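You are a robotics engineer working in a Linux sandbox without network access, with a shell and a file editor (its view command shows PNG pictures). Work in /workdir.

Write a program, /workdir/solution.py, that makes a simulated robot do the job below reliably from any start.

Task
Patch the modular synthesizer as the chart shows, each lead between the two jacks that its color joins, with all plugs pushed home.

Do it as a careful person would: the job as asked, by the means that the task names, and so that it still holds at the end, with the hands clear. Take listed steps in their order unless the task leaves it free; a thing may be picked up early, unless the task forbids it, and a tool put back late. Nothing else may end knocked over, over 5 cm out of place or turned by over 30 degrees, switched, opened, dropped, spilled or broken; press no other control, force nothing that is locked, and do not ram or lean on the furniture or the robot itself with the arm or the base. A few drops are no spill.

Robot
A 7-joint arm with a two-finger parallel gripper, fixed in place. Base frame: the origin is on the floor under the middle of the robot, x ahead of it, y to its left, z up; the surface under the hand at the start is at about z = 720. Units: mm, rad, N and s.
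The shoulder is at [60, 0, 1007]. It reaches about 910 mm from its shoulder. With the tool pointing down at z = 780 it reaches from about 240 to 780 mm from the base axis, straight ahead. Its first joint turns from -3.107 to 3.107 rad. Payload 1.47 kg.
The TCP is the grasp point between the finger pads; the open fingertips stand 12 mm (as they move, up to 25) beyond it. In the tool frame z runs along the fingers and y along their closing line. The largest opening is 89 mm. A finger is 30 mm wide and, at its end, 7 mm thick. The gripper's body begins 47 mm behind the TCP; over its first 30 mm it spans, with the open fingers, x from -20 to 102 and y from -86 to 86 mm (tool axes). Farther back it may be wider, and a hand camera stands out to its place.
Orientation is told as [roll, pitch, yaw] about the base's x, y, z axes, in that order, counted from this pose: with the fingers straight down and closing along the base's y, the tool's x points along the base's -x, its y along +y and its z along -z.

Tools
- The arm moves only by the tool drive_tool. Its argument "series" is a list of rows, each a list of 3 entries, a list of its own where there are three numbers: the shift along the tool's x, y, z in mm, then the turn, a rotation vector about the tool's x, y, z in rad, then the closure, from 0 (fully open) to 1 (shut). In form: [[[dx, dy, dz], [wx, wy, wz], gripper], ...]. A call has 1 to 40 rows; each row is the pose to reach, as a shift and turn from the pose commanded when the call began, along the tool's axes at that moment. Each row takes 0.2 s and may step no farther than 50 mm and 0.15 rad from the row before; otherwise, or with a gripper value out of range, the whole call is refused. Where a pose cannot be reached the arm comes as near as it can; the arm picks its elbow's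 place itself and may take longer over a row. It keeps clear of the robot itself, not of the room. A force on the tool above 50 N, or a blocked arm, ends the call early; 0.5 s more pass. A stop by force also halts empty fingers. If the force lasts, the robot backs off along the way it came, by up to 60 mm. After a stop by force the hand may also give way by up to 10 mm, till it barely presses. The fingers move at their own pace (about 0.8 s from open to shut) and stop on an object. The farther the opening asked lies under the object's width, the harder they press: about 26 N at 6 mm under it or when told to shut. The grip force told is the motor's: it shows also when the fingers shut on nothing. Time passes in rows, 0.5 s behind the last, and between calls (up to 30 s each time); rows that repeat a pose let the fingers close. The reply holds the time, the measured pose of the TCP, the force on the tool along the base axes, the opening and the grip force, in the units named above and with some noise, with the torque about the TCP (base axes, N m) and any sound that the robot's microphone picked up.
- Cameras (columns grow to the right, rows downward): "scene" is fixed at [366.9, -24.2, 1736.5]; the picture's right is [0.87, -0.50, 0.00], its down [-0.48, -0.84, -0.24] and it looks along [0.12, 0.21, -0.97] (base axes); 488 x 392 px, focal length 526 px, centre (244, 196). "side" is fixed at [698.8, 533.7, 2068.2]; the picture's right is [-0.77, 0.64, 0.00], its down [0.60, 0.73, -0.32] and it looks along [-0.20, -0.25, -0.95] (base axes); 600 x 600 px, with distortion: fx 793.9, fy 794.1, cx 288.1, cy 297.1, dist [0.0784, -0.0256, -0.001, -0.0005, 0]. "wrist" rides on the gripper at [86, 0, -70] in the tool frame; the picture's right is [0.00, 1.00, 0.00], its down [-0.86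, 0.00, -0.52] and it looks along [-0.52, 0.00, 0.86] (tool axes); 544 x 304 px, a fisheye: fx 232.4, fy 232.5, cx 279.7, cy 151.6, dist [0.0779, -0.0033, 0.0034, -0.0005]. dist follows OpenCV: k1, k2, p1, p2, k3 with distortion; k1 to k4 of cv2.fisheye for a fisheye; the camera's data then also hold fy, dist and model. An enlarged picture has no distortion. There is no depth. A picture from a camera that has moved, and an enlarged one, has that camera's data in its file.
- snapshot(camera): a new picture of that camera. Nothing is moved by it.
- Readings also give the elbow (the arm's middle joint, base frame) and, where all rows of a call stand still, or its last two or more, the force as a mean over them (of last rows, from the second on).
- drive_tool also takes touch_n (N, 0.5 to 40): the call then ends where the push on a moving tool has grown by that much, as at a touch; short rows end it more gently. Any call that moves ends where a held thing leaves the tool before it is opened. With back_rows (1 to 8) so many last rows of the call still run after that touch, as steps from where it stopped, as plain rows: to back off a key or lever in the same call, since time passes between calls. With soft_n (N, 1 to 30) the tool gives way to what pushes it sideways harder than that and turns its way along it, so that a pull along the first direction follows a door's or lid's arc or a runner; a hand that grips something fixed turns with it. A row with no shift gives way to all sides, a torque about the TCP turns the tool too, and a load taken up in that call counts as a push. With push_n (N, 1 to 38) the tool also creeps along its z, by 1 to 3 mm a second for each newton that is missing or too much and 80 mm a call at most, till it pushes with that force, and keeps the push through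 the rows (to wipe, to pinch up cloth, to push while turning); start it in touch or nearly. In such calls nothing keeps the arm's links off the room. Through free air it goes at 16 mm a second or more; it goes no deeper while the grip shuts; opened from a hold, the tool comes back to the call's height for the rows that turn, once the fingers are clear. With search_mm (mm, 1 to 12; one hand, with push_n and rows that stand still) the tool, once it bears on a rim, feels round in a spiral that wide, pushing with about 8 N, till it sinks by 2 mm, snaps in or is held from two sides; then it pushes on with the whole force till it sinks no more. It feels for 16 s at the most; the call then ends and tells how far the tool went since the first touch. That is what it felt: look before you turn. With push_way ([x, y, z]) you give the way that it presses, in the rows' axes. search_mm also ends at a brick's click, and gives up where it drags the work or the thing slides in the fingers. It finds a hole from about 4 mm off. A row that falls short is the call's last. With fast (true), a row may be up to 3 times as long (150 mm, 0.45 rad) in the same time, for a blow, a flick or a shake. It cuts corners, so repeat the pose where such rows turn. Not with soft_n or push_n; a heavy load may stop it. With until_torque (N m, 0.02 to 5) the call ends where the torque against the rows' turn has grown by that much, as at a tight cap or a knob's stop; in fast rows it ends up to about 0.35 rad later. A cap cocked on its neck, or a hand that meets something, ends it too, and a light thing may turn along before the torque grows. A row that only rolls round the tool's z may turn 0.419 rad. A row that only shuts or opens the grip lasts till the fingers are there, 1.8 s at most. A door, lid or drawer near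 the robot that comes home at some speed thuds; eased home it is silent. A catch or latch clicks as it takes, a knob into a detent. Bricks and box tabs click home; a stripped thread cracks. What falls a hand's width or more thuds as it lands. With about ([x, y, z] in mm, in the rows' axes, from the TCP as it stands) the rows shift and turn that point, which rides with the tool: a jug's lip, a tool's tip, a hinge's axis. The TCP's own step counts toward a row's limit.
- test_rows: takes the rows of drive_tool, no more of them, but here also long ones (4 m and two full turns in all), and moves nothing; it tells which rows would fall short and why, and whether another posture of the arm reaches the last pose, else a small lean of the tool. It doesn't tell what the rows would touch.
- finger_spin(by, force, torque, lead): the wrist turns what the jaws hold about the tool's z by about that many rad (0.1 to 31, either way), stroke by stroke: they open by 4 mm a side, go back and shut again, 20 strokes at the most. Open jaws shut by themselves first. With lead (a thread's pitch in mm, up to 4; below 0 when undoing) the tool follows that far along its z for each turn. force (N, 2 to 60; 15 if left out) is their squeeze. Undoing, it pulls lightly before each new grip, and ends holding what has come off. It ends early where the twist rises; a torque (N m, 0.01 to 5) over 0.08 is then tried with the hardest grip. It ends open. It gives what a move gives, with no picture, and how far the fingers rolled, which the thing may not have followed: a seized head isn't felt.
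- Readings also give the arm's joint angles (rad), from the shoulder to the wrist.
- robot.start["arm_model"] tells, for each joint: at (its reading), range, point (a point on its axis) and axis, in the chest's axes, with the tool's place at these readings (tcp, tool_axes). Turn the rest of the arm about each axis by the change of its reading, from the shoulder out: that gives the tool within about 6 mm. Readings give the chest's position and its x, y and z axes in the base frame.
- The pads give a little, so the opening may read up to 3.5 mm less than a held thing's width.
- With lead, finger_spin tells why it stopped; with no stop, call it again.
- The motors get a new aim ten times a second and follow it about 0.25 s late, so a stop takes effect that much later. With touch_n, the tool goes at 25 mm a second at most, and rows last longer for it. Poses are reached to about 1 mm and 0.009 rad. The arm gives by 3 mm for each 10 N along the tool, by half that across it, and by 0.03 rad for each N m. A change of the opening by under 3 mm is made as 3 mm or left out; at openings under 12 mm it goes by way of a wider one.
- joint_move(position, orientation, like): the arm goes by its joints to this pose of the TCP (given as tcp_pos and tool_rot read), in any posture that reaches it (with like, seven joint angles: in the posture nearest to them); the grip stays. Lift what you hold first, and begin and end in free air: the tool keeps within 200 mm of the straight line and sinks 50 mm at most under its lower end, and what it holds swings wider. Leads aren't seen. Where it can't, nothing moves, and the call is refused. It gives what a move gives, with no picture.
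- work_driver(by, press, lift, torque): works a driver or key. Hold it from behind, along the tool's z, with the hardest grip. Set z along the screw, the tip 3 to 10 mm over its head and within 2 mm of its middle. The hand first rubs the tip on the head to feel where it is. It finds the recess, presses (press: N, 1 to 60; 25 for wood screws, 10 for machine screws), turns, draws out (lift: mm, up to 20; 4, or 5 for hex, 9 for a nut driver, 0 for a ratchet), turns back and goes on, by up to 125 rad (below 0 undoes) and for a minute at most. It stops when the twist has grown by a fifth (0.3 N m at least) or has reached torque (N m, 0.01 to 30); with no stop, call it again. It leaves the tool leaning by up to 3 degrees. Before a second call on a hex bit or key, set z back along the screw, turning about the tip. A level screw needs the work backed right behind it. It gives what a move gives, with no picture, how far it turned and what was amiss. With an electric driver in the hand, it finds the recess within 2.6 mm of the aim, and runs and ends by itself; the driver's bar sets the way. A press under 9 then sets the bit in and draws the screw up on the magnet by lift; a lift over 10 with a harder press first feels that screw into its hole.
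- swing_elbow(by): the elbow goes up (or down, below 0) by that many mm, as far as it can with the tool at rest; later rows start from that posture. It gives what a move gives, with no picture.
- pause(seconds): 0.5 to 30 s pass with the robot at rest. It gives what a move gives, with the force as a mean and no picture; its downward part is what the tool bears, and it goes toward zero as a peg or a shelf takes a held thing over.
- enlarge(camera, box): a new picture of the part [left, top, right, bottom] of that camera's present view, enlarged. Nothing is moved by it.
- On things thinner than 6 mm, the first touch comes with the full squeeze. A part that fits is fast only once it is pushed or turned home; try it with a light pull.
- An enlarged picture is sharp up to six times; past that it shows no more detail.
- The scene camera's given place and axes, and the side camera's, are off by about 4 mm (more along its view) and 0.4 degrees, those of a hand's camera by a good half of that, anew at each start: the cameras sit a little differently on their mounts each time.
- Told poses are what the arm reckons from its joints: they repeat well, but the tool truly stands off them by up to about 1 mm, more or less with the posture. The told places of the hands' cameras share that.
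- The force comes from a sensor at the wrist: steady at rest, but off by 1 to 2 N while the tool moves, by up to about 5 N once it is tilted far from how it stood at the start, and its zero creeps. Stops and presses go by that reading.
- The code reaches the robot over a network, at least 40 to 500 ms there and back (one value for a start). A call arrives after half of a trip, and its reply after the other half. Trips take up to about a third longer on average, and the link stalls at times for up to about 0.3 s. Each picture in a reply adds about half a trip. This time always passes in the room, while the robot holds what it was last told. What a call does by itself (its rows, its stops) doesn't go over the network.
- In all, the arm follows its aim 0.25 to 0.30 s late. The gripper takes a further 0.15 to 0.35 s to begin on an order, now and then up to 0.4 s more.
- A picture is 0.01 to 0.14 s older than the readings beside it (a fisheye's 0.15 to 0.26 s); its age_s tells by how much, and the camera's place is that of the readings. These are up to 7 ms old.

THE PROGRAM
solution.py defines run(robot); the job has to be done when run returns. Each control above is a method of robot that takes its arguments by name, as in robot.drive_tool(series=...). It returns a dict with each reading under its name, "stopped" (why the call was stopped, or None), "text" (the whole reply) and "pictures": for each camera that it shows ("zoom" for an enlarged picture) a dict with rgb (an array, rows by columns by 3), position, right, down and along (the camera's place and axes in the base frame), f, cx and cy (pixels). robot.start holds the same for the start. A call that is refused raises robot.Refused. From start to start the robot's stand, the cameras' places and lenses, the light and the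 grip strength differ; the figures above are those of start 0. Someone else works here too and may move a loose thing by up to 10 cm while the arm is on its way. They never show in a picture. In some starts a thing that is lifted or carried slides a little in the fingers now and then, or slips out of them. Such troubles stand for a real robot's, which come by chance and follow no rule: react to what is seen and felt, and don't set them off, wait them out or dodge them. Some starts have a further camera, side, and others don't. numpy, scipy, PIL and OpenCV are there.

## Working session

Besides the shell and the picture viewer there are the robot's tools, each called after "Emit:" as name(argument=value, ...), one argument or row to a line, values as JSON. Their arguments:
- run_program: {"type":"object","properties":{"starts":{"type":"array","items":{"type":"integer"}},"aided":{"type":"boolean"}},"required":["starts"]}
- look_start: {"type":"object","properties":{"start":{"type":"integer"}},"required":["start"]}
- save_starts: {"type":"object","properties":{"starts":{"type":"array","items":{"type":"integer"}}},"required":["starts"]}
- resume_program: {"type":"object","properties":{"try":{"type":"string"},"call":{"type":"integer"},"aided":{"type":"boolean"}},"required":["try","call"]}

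Start 0 reads:
t: 0.0
tcp_pos: [407.4, 344.5, 1072.5]
tool_rot: [0.0, 0.002, 0.002]
wrist_force: [-0.1, -0.1, -0.1]
ft_torque: [0.01, -0.02, 0.0]
grip_width: 88.9
gripper_force: 0.0
joint angles: [0.752, 0.037, 0.028, 1.696, 0.0, 1.41, -2.363]
elbow: [104.9, 44.0, 1297.9]
chest position: [-0.0, -0.0, 1007.0]
chest axes: [[1.0, 0.0, 0.0], [0.0, 1.0, 0.0], [0.0, 0.0, 1.0]]
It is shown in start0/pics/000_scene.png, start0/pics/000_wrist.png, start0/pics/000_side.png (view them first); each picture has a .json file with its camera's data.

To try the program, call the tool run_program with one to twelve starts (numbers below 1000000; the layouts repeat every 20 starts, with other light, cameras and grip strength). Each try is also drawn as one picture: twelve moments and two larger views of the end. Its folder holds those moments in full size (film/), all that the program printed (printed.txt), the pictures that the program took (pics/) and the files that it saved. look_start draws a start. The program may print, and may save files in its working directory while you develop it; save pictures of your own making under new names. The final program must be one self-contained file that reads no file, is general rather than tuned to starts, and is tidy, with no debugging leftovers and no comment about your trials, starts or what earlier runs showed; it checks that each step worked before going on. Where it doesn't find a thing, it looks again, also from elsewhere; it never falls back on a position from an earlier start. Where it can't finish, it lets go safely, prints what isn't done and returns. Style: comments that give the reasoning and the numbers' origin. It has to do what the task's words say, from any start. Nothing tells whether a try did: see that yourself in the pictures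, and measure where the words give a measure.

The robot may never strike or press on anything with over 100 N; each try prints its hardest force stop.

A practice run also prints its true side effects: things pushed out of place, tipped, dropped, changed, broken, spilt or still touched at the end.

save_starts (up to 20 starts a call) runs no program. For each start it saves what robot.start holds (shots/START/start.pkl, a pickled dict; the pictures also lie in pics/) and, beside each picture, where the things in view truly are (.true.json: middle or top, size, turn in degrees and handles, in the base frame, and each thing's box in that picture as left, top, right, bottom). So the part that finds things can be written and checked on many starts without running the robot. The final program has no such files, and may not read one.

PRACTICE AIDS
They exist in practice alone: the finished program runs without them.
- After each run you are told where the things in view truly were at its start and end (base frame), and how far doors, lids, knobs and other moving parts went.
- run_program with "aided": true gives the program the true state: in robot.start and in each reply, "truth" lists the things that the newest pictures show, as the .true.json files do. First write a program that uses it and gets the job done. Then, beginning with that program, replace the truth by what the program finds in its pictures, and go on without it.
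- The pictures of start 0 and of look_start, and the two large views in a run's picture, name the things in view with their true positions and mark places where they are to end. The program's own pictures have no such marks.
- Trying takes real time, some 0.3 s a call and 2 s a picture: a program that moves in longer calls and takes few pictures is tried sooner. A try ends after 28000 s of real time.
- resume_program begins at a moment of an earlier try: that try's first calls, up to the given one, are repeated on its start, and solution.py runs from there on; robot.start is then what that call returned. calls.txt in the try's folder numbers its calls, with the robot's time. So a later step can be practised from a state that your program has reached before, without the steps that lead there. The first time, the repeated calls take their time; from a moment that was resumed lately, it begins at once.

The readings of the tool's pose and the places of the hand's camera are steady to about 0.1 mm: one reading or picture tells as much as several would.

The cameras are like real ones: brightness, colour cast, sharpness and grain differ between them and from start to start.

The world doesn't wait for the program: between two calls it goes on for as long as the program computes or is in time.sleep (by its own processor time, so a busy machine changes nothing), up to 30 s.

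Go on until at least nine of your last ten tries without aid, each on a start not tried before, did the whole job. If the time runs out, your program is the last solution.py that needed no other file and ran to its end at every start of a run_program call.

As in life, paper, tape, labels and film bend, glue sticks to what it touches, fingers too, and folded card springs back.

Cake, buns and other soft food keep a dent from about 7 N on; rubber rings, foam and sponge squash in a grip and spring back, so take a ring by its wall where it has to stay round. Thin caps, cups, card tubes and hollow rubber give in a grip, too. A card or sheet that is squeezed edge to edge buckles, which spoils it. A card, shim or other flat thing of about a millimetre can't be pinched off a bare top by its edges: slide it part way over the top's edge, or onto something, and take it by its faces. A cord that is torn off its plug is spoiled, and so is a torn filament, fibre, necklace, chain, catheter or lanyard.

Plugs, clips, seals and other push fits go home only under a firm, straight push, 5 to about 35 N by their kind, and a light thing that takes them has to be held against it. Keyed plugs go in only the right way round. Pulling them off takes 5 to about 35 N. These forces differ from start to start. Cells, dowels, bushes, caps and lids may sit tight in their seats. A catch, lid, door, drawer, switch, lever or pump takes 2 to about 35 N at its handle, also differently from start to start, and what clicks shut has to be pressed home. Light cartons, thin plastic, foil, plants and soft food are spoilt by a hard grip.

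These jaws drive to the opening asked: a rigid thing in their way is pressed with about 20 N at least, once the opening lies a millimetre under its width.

```bash
cd /workdir; ls -laR . | head -50; cat start0/pics/*.json; nproc; free -g; python3 -c "import sys,cv2,scipy,numpy;print(sys.version,cv2.__version__,scipy.__version__,numpy.__version__)"
```

```text
.:
total 16
drwxr-xr-x  4 agent agent 4096 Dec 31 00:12 .
drwxr-xr-x 22 root  root  4096 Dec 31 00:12 ..
drwxr-xr-x  2 agent agent 4096 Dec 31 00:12 pics
drwxr-xr-x  3 agent agent 4096 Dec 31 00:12 start0

./pics:
total 8
drwxr-xr-x 2 agent agent 4096 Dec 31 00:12 .
drwxr-xr-x 4 agent agent 4096 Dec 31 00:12 ..

./start0:
total 12
drwxr-xr-x 3 agent agent 4096 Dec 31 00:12 .
drwxr-xr-x 4 agent agent 4096 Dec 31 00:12 ..
drwxr-xr-x 2 agent agent 4096 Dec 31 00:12 pics

./start0/pics:
total 1152
drwxr-xr-x 2 agent agent   4096 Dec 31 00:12 .
drwxr-xr-x 3 agent agent   4096 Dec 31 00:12 ..
-rw-r--r-- 1 agent agent    194 Jan  1  1970 000_scene.json
-rw-r--r-- 1 agent agent 311031 Jan  1  1970 000_scene.png
-rw-r--r-- 1 agent agent    274 Jan  1  1970 000_side.json
-rw-r--r-- 1 agent agent 528459 Jan  1  1970 000_side.png
-rw-r--r-- 1 agent agent    271 Jan  1  1970 000_wrist.json
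-rw-r--r-- 1 agent agent 311315 Jan  1  1970 000_wrist.png
{"position": [366.9, -24.2, 1736.5], "right": [0.8682, -0.4963, 0.0], "down": [-0.4812, -0.8419, -0.2442], "along": [0.1212, 0.212, -0.9697], "f": 525.9, "cx": 244.0, "cy": 196.0, "age_s": 0.04}{"position": [698.8, 533.7, 2068.2], "right": [-0.7721, 0.6355, 0.0], "down": [0.6015, 0.7309, -0.3225], "along": [-0.2049, -0.249, -0.9466], "f": 793.9, "cx": 288.1, "cy": 297.1, "fy": 794.1, "dist": [0.0784, -0.0256, -0.001, -0.0005, 0], "model": "radial", "age_s": 0.075}{"position": [322.5, 344.4, 1143.1], "right": [-0.0023, 1.0, -0.0006], "down": [0.8562, 0.0023, 0.5167], "along": [0.5167, 0.0007, -0.8562], "f": 232.4, "cx": 279.7, "cy": 151.6, "fy": 232.5, "dist": [0.0779, -0.0033, 0.0034, -0.0005], "model": "fisheye", "age_s": 0.192}2
               total        used        free      shared  buff/cache   available
Mem:               3           0           3           0           0           3
Swap:              0           0           0
3.13.15 (main, Aug  5 2026, 12:25:43) [GCC 15.3.0] 4.12.0 1.16.1 2.3.5
```

View /workdir/start0/pics/000_scene.png

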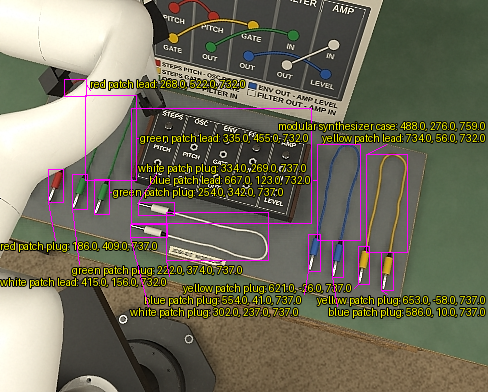

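View /workdir/start0/pics/000_wrist.png

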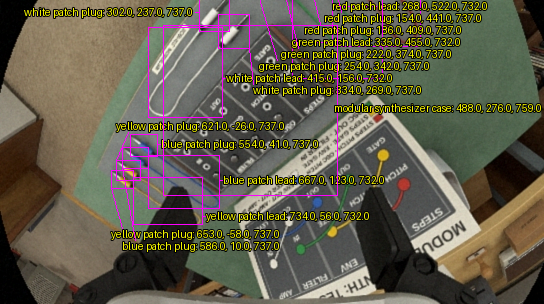

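View /workdir/start0/pics/000_side.png

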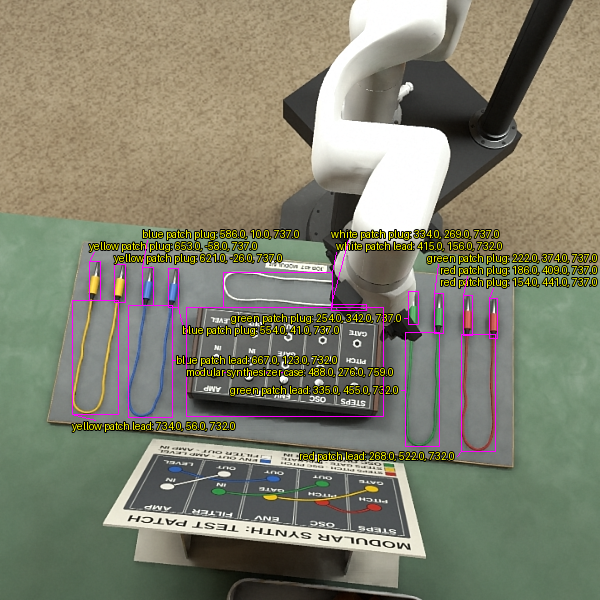

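Emit:
save_starts(
  starts=[0,1,2,3,4,5,6,7,8,9,10,11,12,13,14,15,16,17,18,19],
)

```text
shots/0: start.pkl, pics/000_scene.true.json, pics/000_wrist.true.json, pics/000_side.true.json
shots/1: start.pkl, pics/000_scene.true.json, pics/000_wrist.true.json, pics/000_side.true.json
shots/2: start.pkl, pics/000_scene.true.json, pics/000_wrist.true.json, pics/000_side.true.json
shots/3: start.pkl, pics/000_scene.true.json, pics/000_wrist.true.json, pics/000_side.true.json
shots/4: start.pkl, pics/000_scene.true.json, pics/000_wrist.true.json, pics/000_side.true.json
shots/5: start.pkl, pics/000_scene.true.json, pics/000_wrist.true.json, pics/000_side.true.json
shots/6: start.pkl, pics/000_scene.true.json, pics/000_wrist.true.json, pics/000_side.true.json
shots/7: start.pkl, pics/000_scene.true.json, pics/000_wrist.true.json, pics/000_side.true.json
shots/8: start.pkl, pics/000_scene.true.json, pics/000_wrist.true.json, pics/000_side.true.json
shots/9: start.pkl, pics/000_scene.true.json, pics/000_wrist.true.json, pics/000_side.true.json
shots/10: start.pkl, pics/000_scene.true.json, pics/000_wrist.true.json, pics/000_side.true.json
shots/11: start.pkl, pics/000_scene.true.json, pics/000_wrist.true.json, pics/000_side.true.json
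shots/12: start.pkl, pics/000_scene.true.json, pics/000_wrist.true.json, pics/000_side.true.json
shots/13: start.pkl, pics/000_scene.true.json, pics/000_wrist.true.json, pics/000_side.true.json
shots/14: start.pkl, pics/000_scene.true.json, pics/000_wrist.true.json, pics/000_side.true.json
shots/15: start.pkl, pics/000_scene.true.json, pics/000_wrist.true.json, pics/000_side.true.json
shots/16: start.pkl, pics/000_scene.true.json, pics/000_wrist.true.json, pics/000_side.true.json
shots/17: start.pkl, pics/000_scene.true.json, pics/000_wrist.true.json, pics/000_side.true.json
shots/18: start.pkl, pics/000_scene.true.json, pics/000_wrist.true.json, pics/000_side.true.json
shots/19: start.pkl, pics/000_scene.true.json, pics/000_wrist.true.json, pics/000_side.true.json
```

```bash
cd /workdir; ls -R shots/0; cat shots/0/pics/000_side.true.json; python3 -c "
import pickle
d=pickle.load(open('shots/0/start.pkl','rb'))
for k,v in d.items():
    if k!='pictures': print(k, ':', v)
for k,v in d['pictures'].items(): print(k, {a:(b if a!='rgb' else b.shape) for a,b in v.items()})
"
```

```text
shots/0:
pics
start.pkl

shots/0/pics:
000_scene.json
000_scene.png
000_scene.true.json
000_side.json
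000_side.png
000_side.true.json
000_wrist.json
000_wrist.png
000_wrist.true.json
{"time_s": 0.0, "things": [{"name": "red patch lead", "centre": [268.0, 522.0, 732.0], "corners": [[321.0, 594.0, 732.0], [179.0, 465.0, 737.0], [210.0, 433.0, 737.0], [341.0, 571.0, 732.0]], "top_z": 737.0, "box": [461, 334, 495, 451]}, {"name": "red patch plug", "centre": [154.0, 441.0, 737.0], "size": [14.0, 14.0, 72.0], "yaw": -45.0, "tilt": 90, "foot_top_z": [730.0, 744.0], "box": [489, 298, 497, 338]}, {"name": "red patch plug", "centre": [186.0, 409.0, 737.0], "size": [14.0, 14.0, 72.0], "yaw": -45.0, "tilt": 90, "foot_top_z": [730.0, 744.0], "box": [463, 295, 472, 335]}, {"name": "yellow patch lead", "centre": [734.0, 56.0, 732.0], "corners": [[783.0, 132.0, 732.0], [645.0, -2.0, 737.0], [677.0, -34.0, 737.0], [808.0, 109.0, 732.0]], "top_z": 737.0, "box": [72, 300, 118, 414]}, {"name": "yellow patch plug", "centre": [621.0, -26.0, 737.0], "size": [14.0, 14.0, 72.0], "yaw": -45.0, "tilt": 90, "foot_top_z": [730.0, 744.0], "box": [114, 264, 125, 302]}, {"name": "yellow patch plug", "centre": [653.0, -58.0, 737.0], "size": [14.0, 14.0, 72.0], "yaw": -45.0, "tilt": 90, "foot_top_z": [730.0, 744.0], "box": [89, 261, 100, 300]}, {"name": "green patch lead", "centre": [335.0, 455.0, 732.0], "corners": [[388.0, 527.0, 732.0], [246.0, 398.0, 737.0], [278.0, 366.0, 737.0], [411.0, 509.0, 732.0]], "top_z": 737.0, "box": [405, 332, 439, 446]}, {"name": "green patch plug", "centre": [222.0, 374.0, 737.0], "size": [14.0, 14.0, 72.0], "yaw": -45.0, "tilt": 90, "foot_top_z": [730.0, 744.0], "box": [434, 293, 443, 333]}, {"name": "green patch plug", "centre": [254.0, 342.0, 737.0], "size": [14.0, 14.0, 72.0], "yaw": -45.0, "tilt": 90, "foot_top_z": [730.0, 744.0], "box": [408, 291, 418, 324]}, {"name":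 "blue patch lead", "centre": [667.0, 123.0, 732.0], "corners": [[716.0, 194.0, 732.0], [578.0, 65.0, 737.0], [610.0, 34.0, 737.0], [739.0, 172.0, 732.0]], "top_z": 737.0, "box": [128, 305, 172, 417]}, {"name": "blue patch plug", "centre": [554.0, 41.0, 737.0], "size": [14.0, 14.0, 72.0], "yaw": -45.0, "tilt": 90, "foot_top_z": [730.0, 744.0], "box": [168, 268, 178, 307]}, {"name": "blue patch plug", "centre": [586.0, 10.0, 737.0], "size": [14.0, 14.0, 72.0], "yaw": -45.0, "tilt": 90, "foot_top_z": [730.0, 744.0], "box": [142, 267, 153, 305]}, {"name": "white patch lead", "centre": [415.0, 156.0, 732.0], "corners": [[358.0, 245.0, 737.0], [326.0, 213.0, 737.0], [464.0, 82.0, 732.0], [487.0, 111.0, 732.0]], "top_z": 737.0, "box": [223, 272, 332, 307]}, {"name": "white patch plug", "centre": [302.0, 237.0, 737.0], "size": [14.0, 14.0, 72.0], "yaw": -145.0, "tilt": 90, "foot_top_z": [730.0, 744.0]}, {"name": "white patch plug", "centre": [334.0, 269.0, 737.0], "size": [14.0, 14.0, 72.0], "yaw": 62.0, "tilt": 90, "foot_top_z": [730.0, 744.0], "box": [331, 304, 366, 310]}, {"name": "modular synthesizer case", "centre": [488.0, 276.0, 759.0], "size": [316.0, 150.0, 58.0], "yaw": -45.0, "tilt": 0, "foot_top_z": [730.0, 788.0], "box": [186, 307, 383, 416]}]}stopped : None
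text : t: 0.0
tcp_pos: [407.4, 344.5, 1072.5]
tool_rot: [0.0, 0.002, 0.002]
wrist_force: [-0.1, -0.1, -0.1]
ft_torque: [0.01, -0.02, 0.0]
grip_width: 88.9
gripper_force: 0.0
joint angles: [0.752, 0.037, 0.028, 1.696, 0.0, 1.41, -2.363]
elbow: [104.9, 44.0, 1297.9]
chest position: [-0.0, -0.0, 1007.0]
chest axes: [[1.0, 0.0, 0.0], [0.0, 1.0, 0.0], [0.0, 0.0, 1.0]]
t : 0.0
tcp_pos : [407.4, 344.5, 1072.5]
tool_rot : [0.0, 0.002, 0.002]
wrist_force : [-0.1, -0.1, -0.1]
ft_torque : [0.01, -0.02, 0.0]
grip_width : 88.9
gripper_force : 0.0
joint angles : [0.752, 0.037, 0.028, 1.696, 0.0, 1.41, -2.363]
elbow : [104.9, 44.0, 1297.9]
chest position : [-0.0, -0.0, 1007.0]
chest axes : [[1.0, 0.0, 0.0], [0.0, 1.0, 0.0], [0.0, 0.0, 1.0]]
arm_model : {'at': [0.75259, 0.03665, 0.0288, 1.69576, -0.00087, 1.41058, -2.36265], 'range': [[-3.05433, 3.05433], [-2.02458, 2.05949], [-3.05433, 3.05433], [-0.05236, 3.15905], [-3.05433, 3.05433], [-1.65806, 3.10669], [-3.05433, 3.05433]], 'point': [[60.0, 0.0, 0.0], [60.0, 0.0, 0.0], [67.8, 7.3, 292.8], [105.1, 44.3, 290.9], [353.9, 291.1, 312.3], [353.9, 291.1, 312.3], [407.8, 344.6, 215.2]], 'axis': [[0.0, 0.0, 1.0], [-0.6836, 0.7299, 0.0], [0.0268, 0.0251, 0.9993], [-0.7043, 0.7099, 0.0011], [0.7006, 0.6952, -0.1608], [-0.7044, 0.7099, 0.0003], [-0.0011, -0.0007, -1.0]], 'slides': [False, False, False, False, False, False, False], 'tcp': [407.6, 344.5, 65.4], 'tool_axes': [[-1.0, -0.0025, 0.0011], [-0.0025, 1.0, -0.0007], [-0.0011, -0.0007, -1.0]]}
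scene {'position': array([ 366.9,  -24.2, 1736.5]), 'right': array([ 0.8682, -0.4963,  0.    ]), 'down': array([-0.4812, -0.8419, -0.2442]), 'along': array([ 0.1212,  0.212 , -0.9697]), 'f': 525.9, 'cx': 244.0, 'cy': 196.0, 'age_s': 0.04, 'rgb': (392, 488, 3)}
wrist {'position': array([ 322.5,  344.4, 1143.1]), 'right': array([-2.3e-03,  1.0e+00, -6.0e-04]), 'down': array([0.8562, 0.0023, 0.5167]), 'along': array([ 5.167e-01,  7.000e-04, -8.562e-01]), 'f': 232.4, 'cx': 279.7, 'cy': 151.6, 'fy': 232.5, 'dist': array([ 0.0779, -0.0033,  0.0034, -0.0005]), 'model': 'fisheye', 'age_s': 0.192, 'rgb': (304, 544, 3)}
side {'position': array([ 698.8,  533.7, 2068.2]), 'right': array([-0.7721,  0.6355,  0.    ]), 'down': array([ 0.6015,  0.7309, -0.3225]), 'along': array([-0.2049, -0.249 , -0.9466]), 'f': 793.9, 'cx': 288.1, 'cy': 297.1, 'fy': 794.1, 'dist': array([ 0.0784, -0.0256, -0.001 , -0.0005,  0.    ]), 'model': 'radial', 'age_s': 0.075, 'rgb': (600, 600, 3)}
```

```bash
cd /workdir; mkdir -p v; cat > mont.py <<'E'
import pickle,numpy as np,cv2,sys
for cam,nc in (('scene',4),('side',3),('wrist',3)):
    ims=[]
    for s in range(20):
        d=pickle.load(open(f'shots/{s}/start.pkl','rb'))
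        p=d['pictures'].get(cam)
        if p is None: print(s,'no',cam); continue
        im=p['rgb'][:,:,::-1].copy(); print(s,cam,im.shape,p['position'],p['f'],p.get('model'), d['tcp_pos'] if cam=='wrist' else '', d['tool_rot'] if cam=='wrist' else '')
        cv2.putText(im,str(s),(5,25),0,0.9,(0,255,255),2); ims.append(im)
    H=max(i.shape[0] for i in ims);W=max(i.shape[1] for i in ims)
    ims=[cv2.copyMakeBorder(i,0,H-i.shape[0],0,W-i.shape[1],0) for i in ims]
    per=nc*3
    for k in range(0,len(ims),per):
        ch=ims[k:k+per]
        while len(ch)%nc: ch.append(np.zeros_like(ims[0]))
        cv2.imwrite(f'v/m_{cam}_{k//per}.png',np.vstack([np.hstack(ch[i:i+nc]) for i in range(0,len(ch),nc)]))
E
python3 mont.py
```

```text
0 scene (392, 488, 3) [ 366.9  -24.2 1736.5] 525.9 None  
1 scene (392, 488, 3) [ 198.8  275.  1756. ] 432.3 None  
2 scene (392, 488, 3) [ 184.   340.6 1726.5] 440.8 None  
3 scene (392, 488, 3) [ 440.1  327.9 1776.5] 437.3 None  
4 scene (392, 488, 3) [ 284.3  415.1 1729.3] 366.3 None  
5 scene (392, 488, 3) [ 385.2   75.2 1732.5] 483.2 None  
6 scene (392, 488, 3) [ 365.4   25.7 1750.7] 455.4 None  
7 scene (392, 488, 3) [ 438.9  327.4 1775.2] 357.0 None  
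8 scene (392, 488, 3) [ 385.6  229.2 1756.6] 431.6 None  
9 scene (392, 488, 3) [ 112.1  254.7 1726.4] 394.7 None  
10 scene (392, 488, 3) [ 191.4  281.9 1723.9] 410.9 None  
11 scene (392, 488, 3) [ 345.   196.8 1757.2] 454.4 None  
12 scene (392, 488, 3) [   7.   398.5 2032.9] 538.5 None  
13 scene (392, 488, 3) [ 241.9  153.9 1754.2] 436.3 None  
14 scene (392, 488, 3) [ 248.3  147.3 1746.2] 440.8 None  
15 scene (392, 488, 3) [ 602.5  394.4 1772. ] 440.3 None  
16 scene (392, 488, 3) [ 365.8  108.4 1757.6] 444.9 None  
17 scene (392, 488, 3) [ 525.3  429.7 1776.3] 438.7 None  
18 scene (392, 488, 3) [ 764.1  328.6 1735.1] 446.7 None  
19 scene (392, 488, 3) [ 434.5  536.4 1758.2] 401.6 None  
0 side (600, 600, 3) [ 698.8  533.7 2068.2] 793.9 radial  
1 side (600, 600, 3) [ 801.3  434.6 2054.4] 801.8 radial  
2 side (600, 600, 3) [ 546.3  784.2 2056.6] 783.5 radial  
3 side (600, 600, 3) [-246.7  595.6 1369. ] 625.0 radial  
4 side (600, 600, 3) [ 271.5  -94.7 2058.1] 774.8 radial  
5 side (600, 600, 3) [ 626.3  721.6 2062.5] 781.3 radial  
6 side (600, 600, 3) [-267.3  384.4 1374.3] 640.2 radial  
7 side (600, 600, 3) [ 517.4 -349.3 1879.6] 817.8 radial  
8 side (600, 600, 3) [ 701.9 -299.9 1370.4] 645.3 radial  
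9 side (600, 600, 3) [ 388.7  698.5 2054.1] 817.8 radial  
10 side (600, 600, 3) [ 830.1  330.8 1723.9] 547.1 radial  
11 side (600, 600, 3) [ -74.   568.4 1535.6] 576.6 radial  
12 side (600, 600, 3) [ 473.9  754.8 1711.4] 566.9 radial  
13 side (600, 600, 3) [-600.8  445.5 1558. ] 817.8 radial  
14 side (600, 600, 3) [ 572.2 -361.2 1570.2] 611.2 radial  
15 side (600, 600, 3) [ 798.7 -321.3 1368.9] 624.6 radial  
16 side (600, 600, 3) [ 727.6 -571.7 1797.5] 817.8 radial  
17 side (600, 600, 3) [ 728.1 -289.2 1451.6] 602.9 radial  
18 side (600, 600, 3) [ 568.7 -326.4 1454.9] 603.5 radial  
19 side (600, 600, 3) [ 764.8 -336.  1369.5] 627.7 radial  
0 wrist (304, 544, 3) [ 322.5  344.4 1143.1] 232.4 fisheye [407.4, 344.5, 1072.5] [0.0, 0.002, 0.002]
1 wrist (304, 544, 3) [ 270.9  167.7 1069. ] 232.4 fisheye [356.4, 167.1, 998.8] [0.0, 0.0, 0.0]
2 wrist (304, 544, 3) [ 182.4  267.6 1121.1] 232.4 fisheye [267.8, 267.1, 1050.4] [0.0, 0.0, -0.002]
3 wrist (304, 544, 3) [ 371.8  -73.6 1149.1] 232.4 fisheye [457.2, -73.0, 1078.8] [0.0, 0.0, 0.0]
4 wrist (304, 544, 3) [ 309.8  182.8 1079.3] 232.4 fisheye [395.4, 182.0, 1009.0] [0.0, 0.0, -0.001]
5 wrist (304, 544, 3) [ 156.   431.2 1115.1] 232.4 fisheye [241.8, 431.8, 1044.5] [0.0, 0.0, -0.002]
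6 wrist (304, 544, 3) [ 142.2  387.9 1148.5] 232.4 fisheye [227.4, 388.6, 1078.0] [0.0, -0.002, 0.002]
7 wrist (304, 544, 3) [ -59.9  424.3 1060.1] 232.4 fisheye [26.1, 424.8, 989.7] [0.003, 0.0, 0.0]
8 wrist (304, 544, 3) [ 307.3   79.9 1157.5] 232.4 fisheye [392.6, 80.2, 1087.3] [0.0, 0.0, 0.0]
9 wrist (304, 544, 3) [ 409.1  -11.3 1115.2] 232.4 fisheye [495.4, -11.2, 1044.9] [-0.002, 0.0, 0.0]
10 wrist (304, 544, 3) [  61.3  394.  1099.3] 232.4 fisheye [147.5, 393.7, 1028.9] [-0.002, 0.0, -0.002]
11 wrist (304, 544, 3) [ 319.4  165.7 1162.9] 232.4 fisheye [404.6, 165.7, 1092.8] [0.0, 0.0, 0.0]
12 wrist (304, 544, 3) [ 365.4  248.2 1156.5] 232.4 fisheye [451.1, 247.7, 1086.1] [0.0, 0.0, -0.002]
13 wrist (304, 544, 3) [ 207.6  389.2 1132.5] 232.4 fisheye [292.6, 389.1, 1061.8] [0.0, 0.0, 0.0]
14 wrist (304, 544, 3) [ 348.6 -160.1 1079.7] 232.4 fisheye [434.0, -159.8, 1009.2] [0.0, 0.0, 0.002]
15 wrist (304, 544, 3) [ 111.5  375.9 1151.6] 232.4 fisheye [196.9, 375.8, 1081.4] [0.0, 0.0, 0.0]
16 wrist (304, 544, 3) [ 110.7  324.2 1066.2] 232.4 fisheye [196.9, 324.6, 995.8] [0.0, -0.002, 0.0]
17 wrist (304, 544, 3) [ 145.8  388.2 1103.1] 232.4 fisheye [231.8, 388.5, 1032.5] [0.0, 0.0, 0.0]
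18 wrist (304, 544, 3) [ 349.5  308.8 1060.8] 232.4 fisheye [435.3, 308.4, 990.5] [-0.002, 0.002, 0.002]
19 wrist (304, 544, 3) [ 331.   202.7 1136.7] 232.4 fisheye [416.5, 202.4, 1066.2] [0.002, 0.0, 0.0]
```

View /workdir/v/m_scene_0.png

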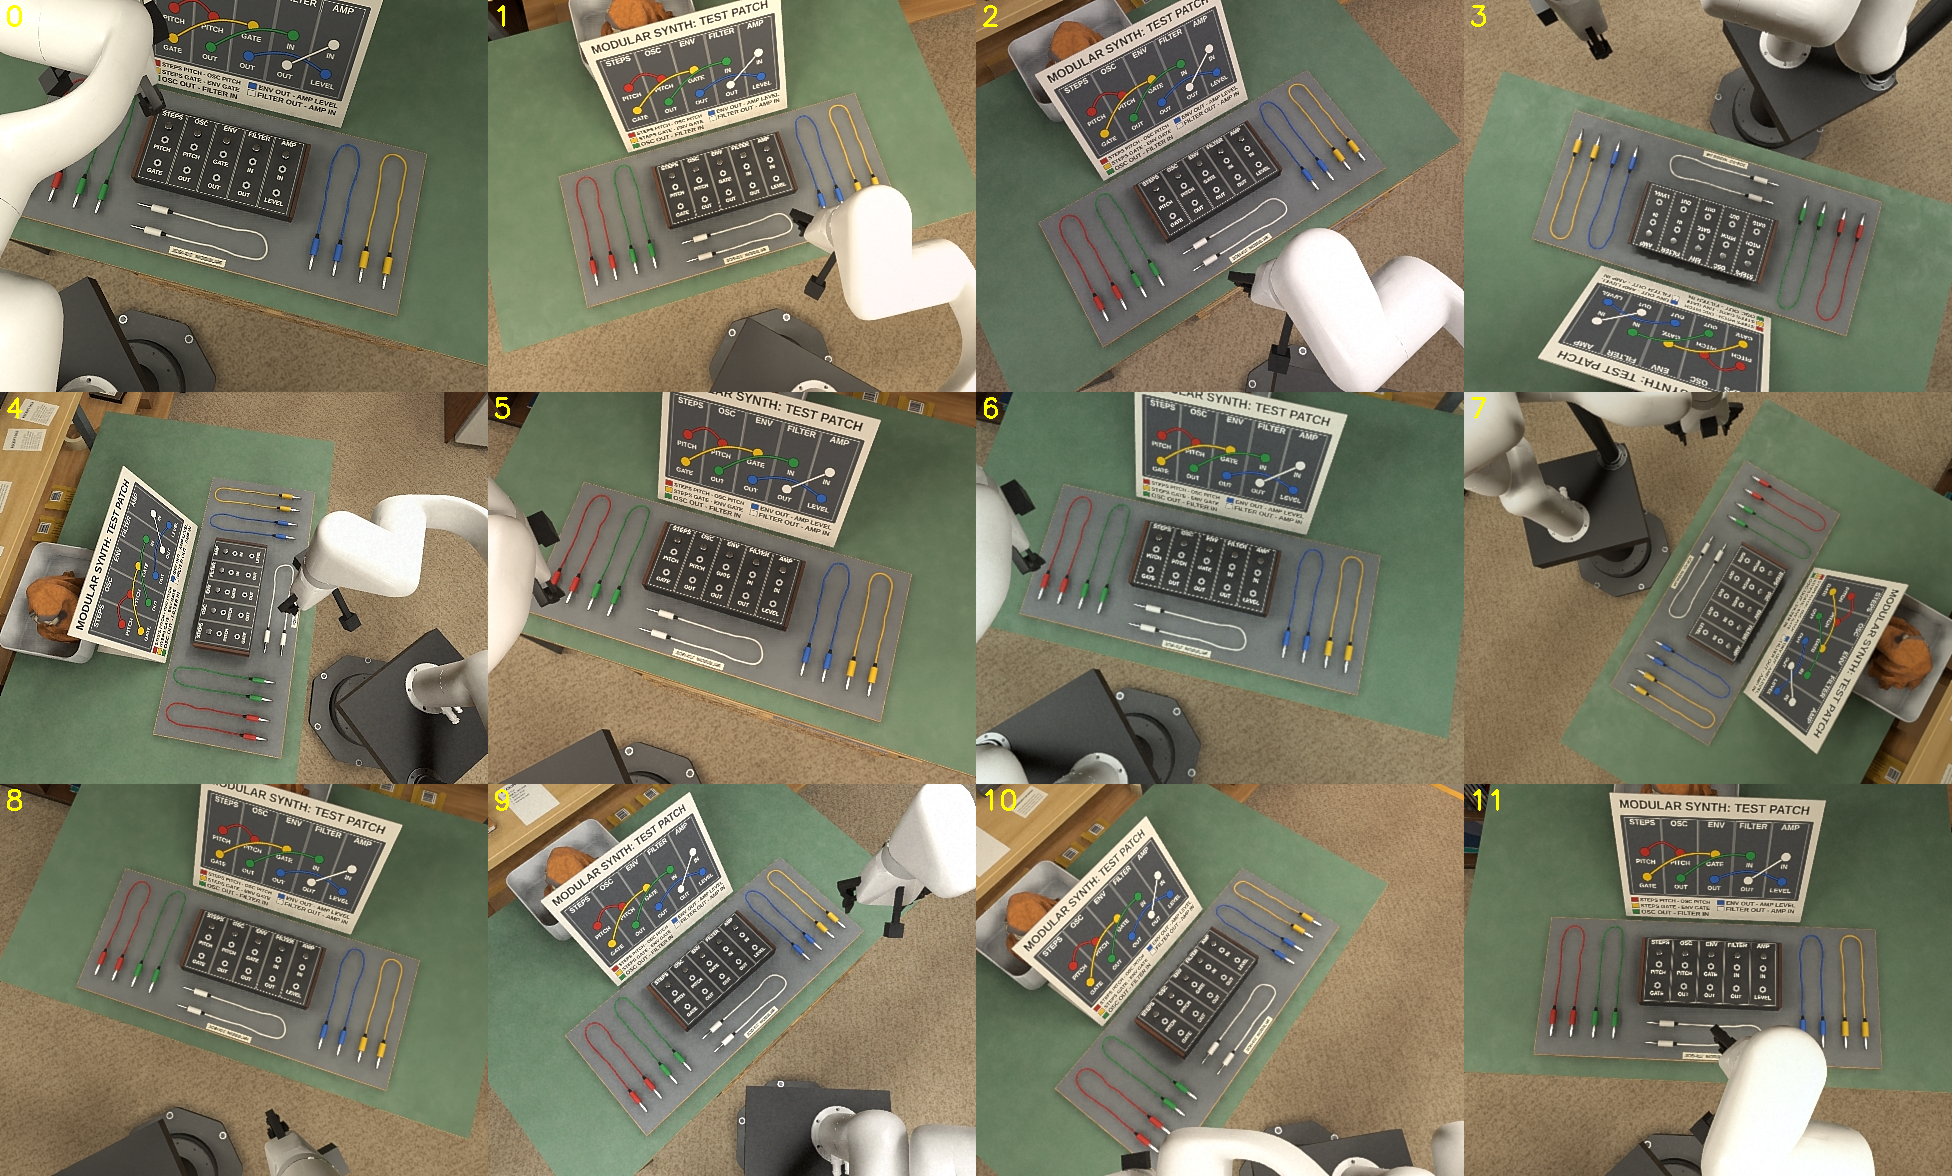

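View /workdir/v/m_scene_1.png

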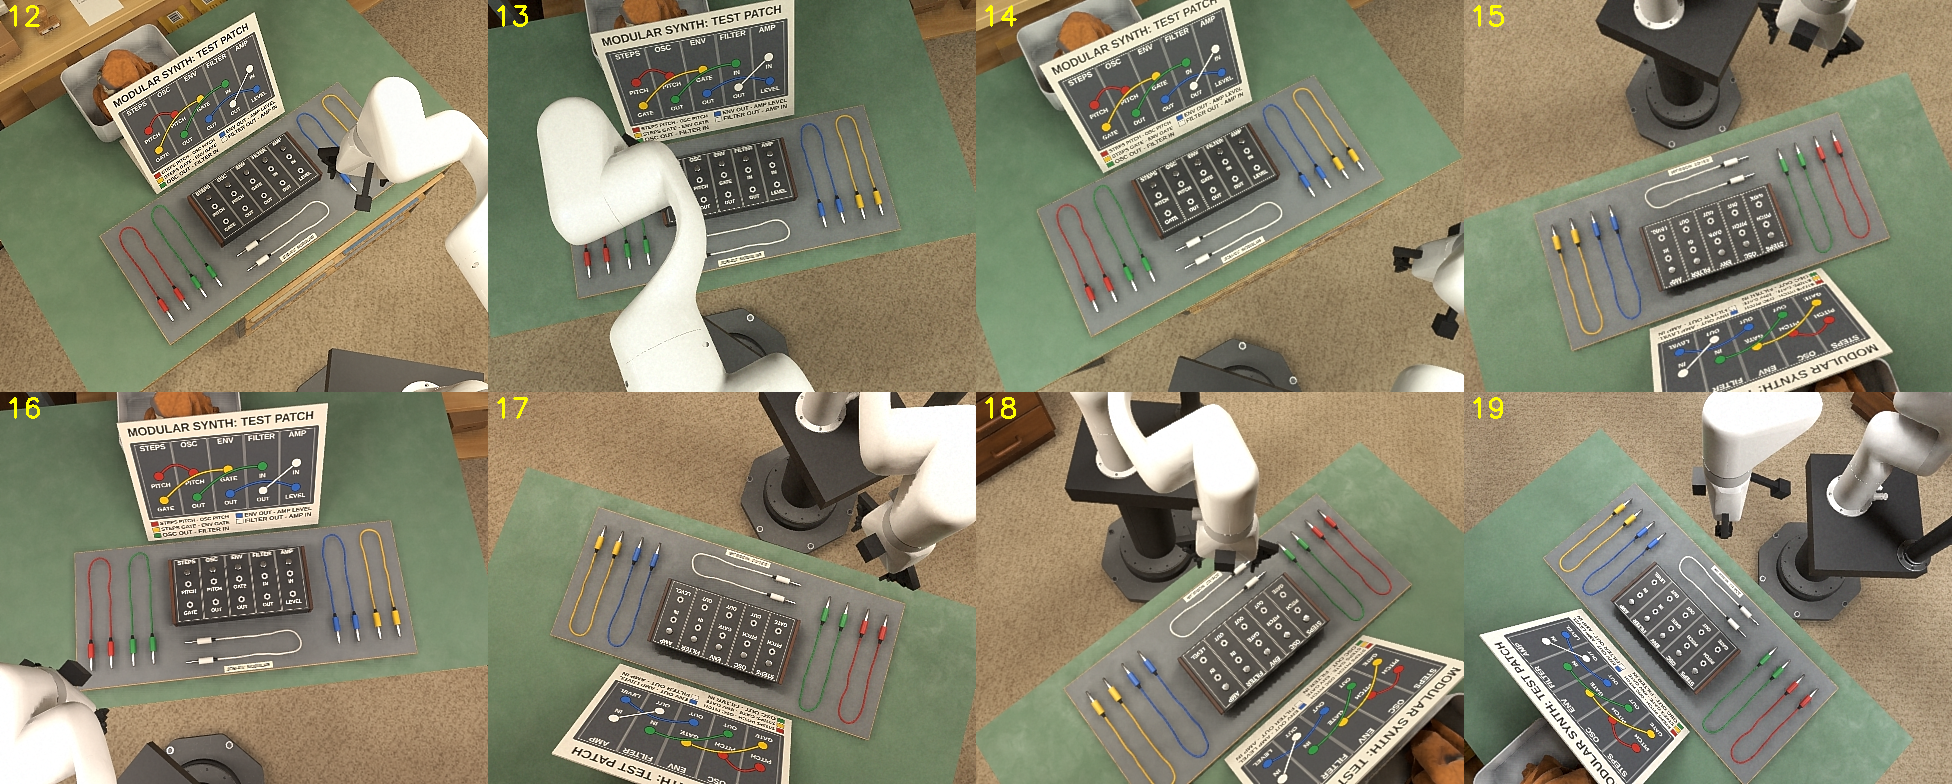

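View /workdir/v/m_side_0.png

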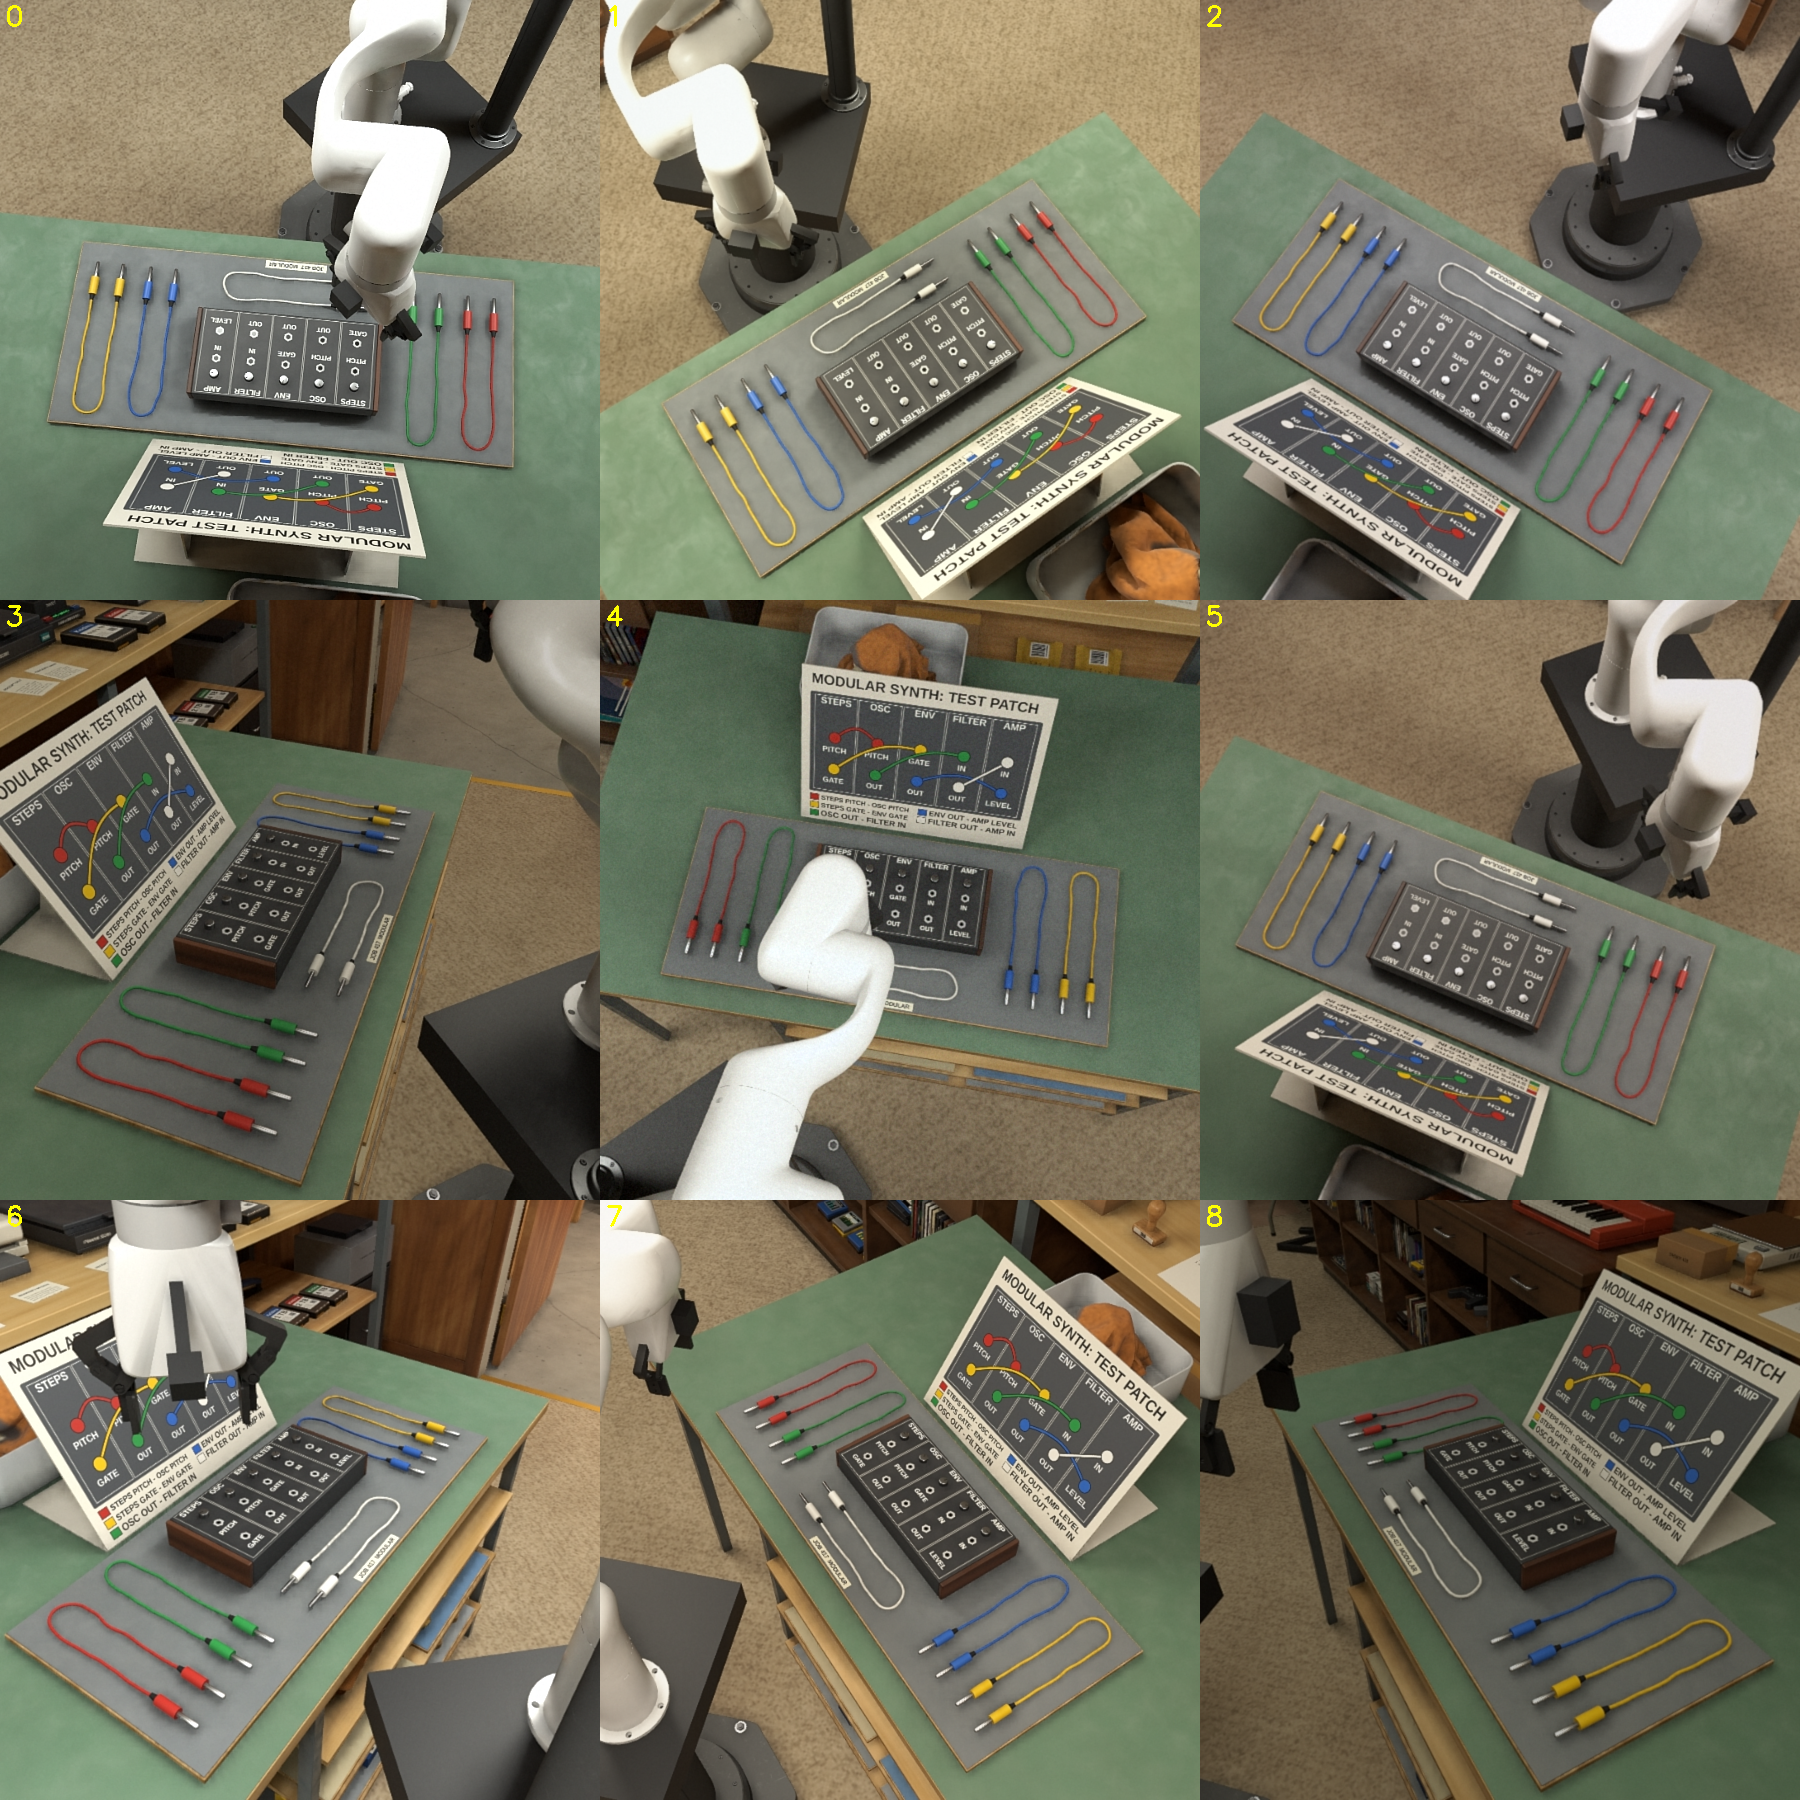

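View /workdir/v/m_wrist_0.png

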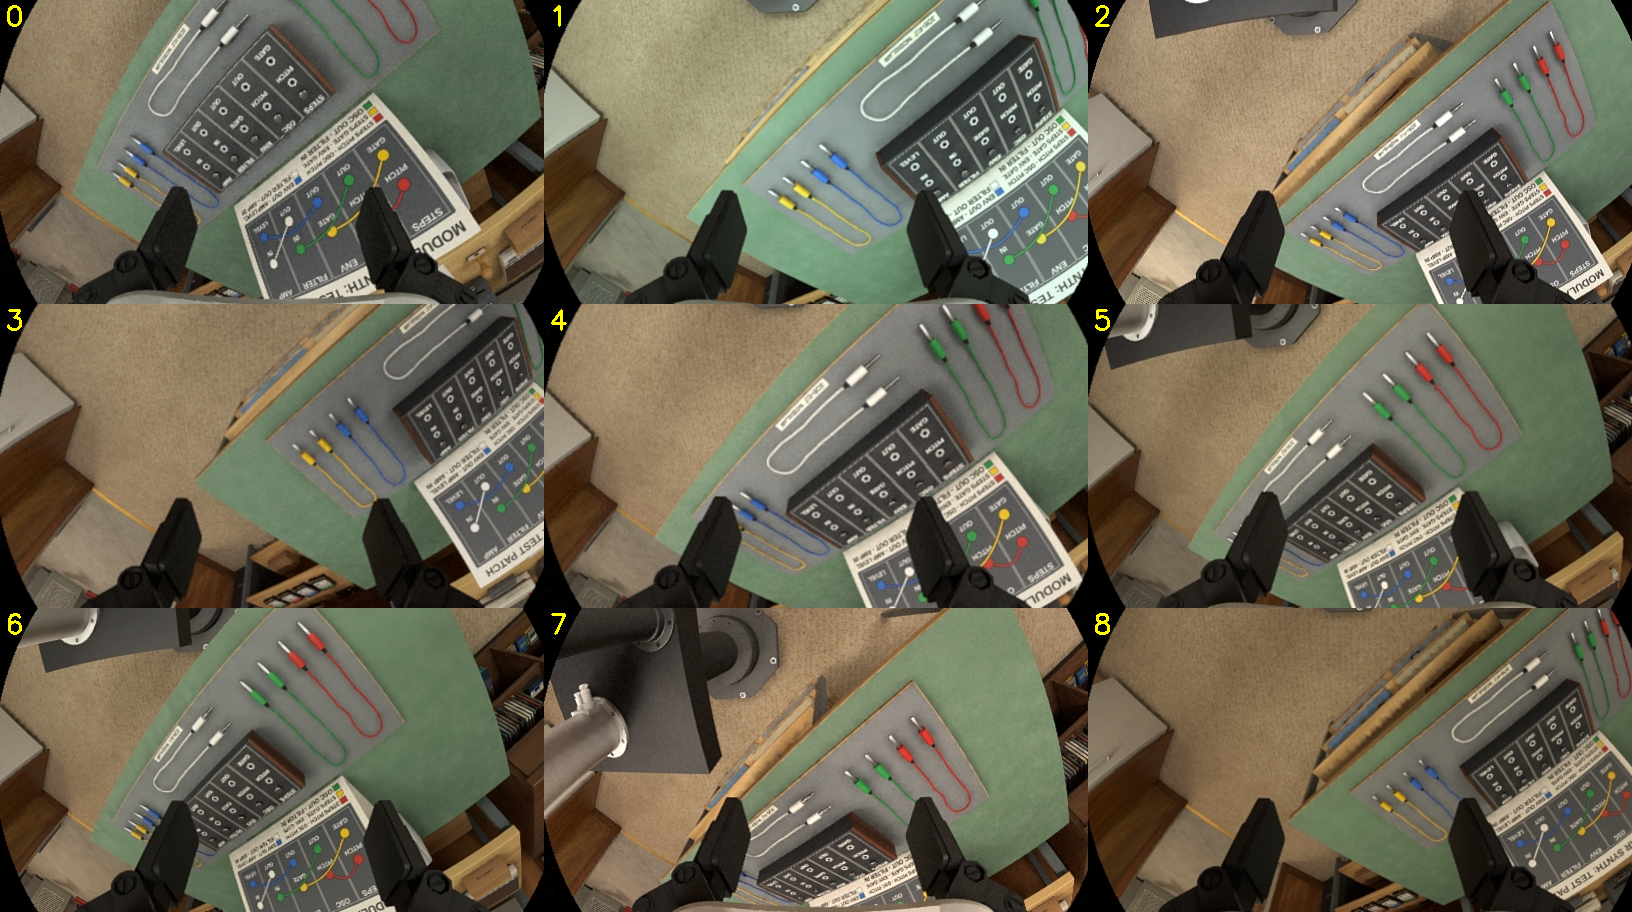

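```bash
cd /workdir; cat > tr.py <<'E'
import json,numpy as np,glob
for s in range(20):
    T={}
    for f in sorted(glob.glob(f'shots/{s}/pics/*.true.json')):
        for t in json.load(open(f))['things']:
            T[(t['name'],tuple(t['centre']))]=t
    c=[t for t in T.values() if 'case' in t['name']][0]
    a=np.radians(c['yaw']);R=np.array([[np.cos(a),np.sin(a)],[-np.sin(a),np.cos(a)]])
    print(s,c['centre'],c['yaw'],c['size'],c['foot_top_z'], 'robot in case frame',np.round(R@(np.array([60,0])-c['centre'][:2])))
    print('    ',[ (t['name'][0],*np.round(R@(np.array(t['centre'][:2])-c['centre'][:2])).astype(int).tolist()) for t in sorted(T.values(),key=lambda t:t['name']) if 'plug' in t['name']], set(t['name'] for t in T.values() if 'patch' not in t['name']))
E
python3 tr.py
```

```text
0 [488.0, 276.0, 759.0] -45.0 [316.0, 150.0, 58.0] [730.0, 788.0] robot in case frame [-107. -498.]
     [('b', 213, -120), ('b', 257, -119), ('g', -257, -119), ('g', -212, -119), ('r', -353, -120), ('r', -308, -120), ('w', -104, -159), ('w', -104, -114), ('y', 308, -120), ('y', 353, -120)] {'modular synthesizer case'}
1 [417.0, 417.0, 759.0] -45.0 [316.0, 150.0, 58.0] [730.0, 788.0] robot in case frame [  42. -547.]
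     [('b', 212, -119), ('b', 257, -119), ('g', -257, -119), ('g', -212, -119), ('r', -352, -119), ('r', -307, -119), ('w', -104, -158), ('w', -104, -114), ('y', 308, -119), ('y', 352, -119)] {'modular synthesizer case'}
2 [523.0, 452.0, 759.0] -45.0 [316.0, 150.0, 58.0] [730.0, 788.0] robot in case frame [  -8. -647.]
     [('b', 212, -119), ('b', 257, -119), ('g', -258, -118), ('g', -213, -118), ('r', -353, -118), ('r', -308, -118), ('w', -104, -158), ('w', -104, -112), ('y', 308, -118), ('y', 352, -119)] {'modular synthesizer case'}Traceback (most recent call last):
  File "/workdir/tr.py", line 7, in <module>
    c=[t for t in T.values() if 'case' in t['name']][0]
      ~~~~~~~~~~~~~~~~~~~~~~~~~~~~~~~~~~~~~~~~~~~~~~^^^
IndexError: list index out of range
```

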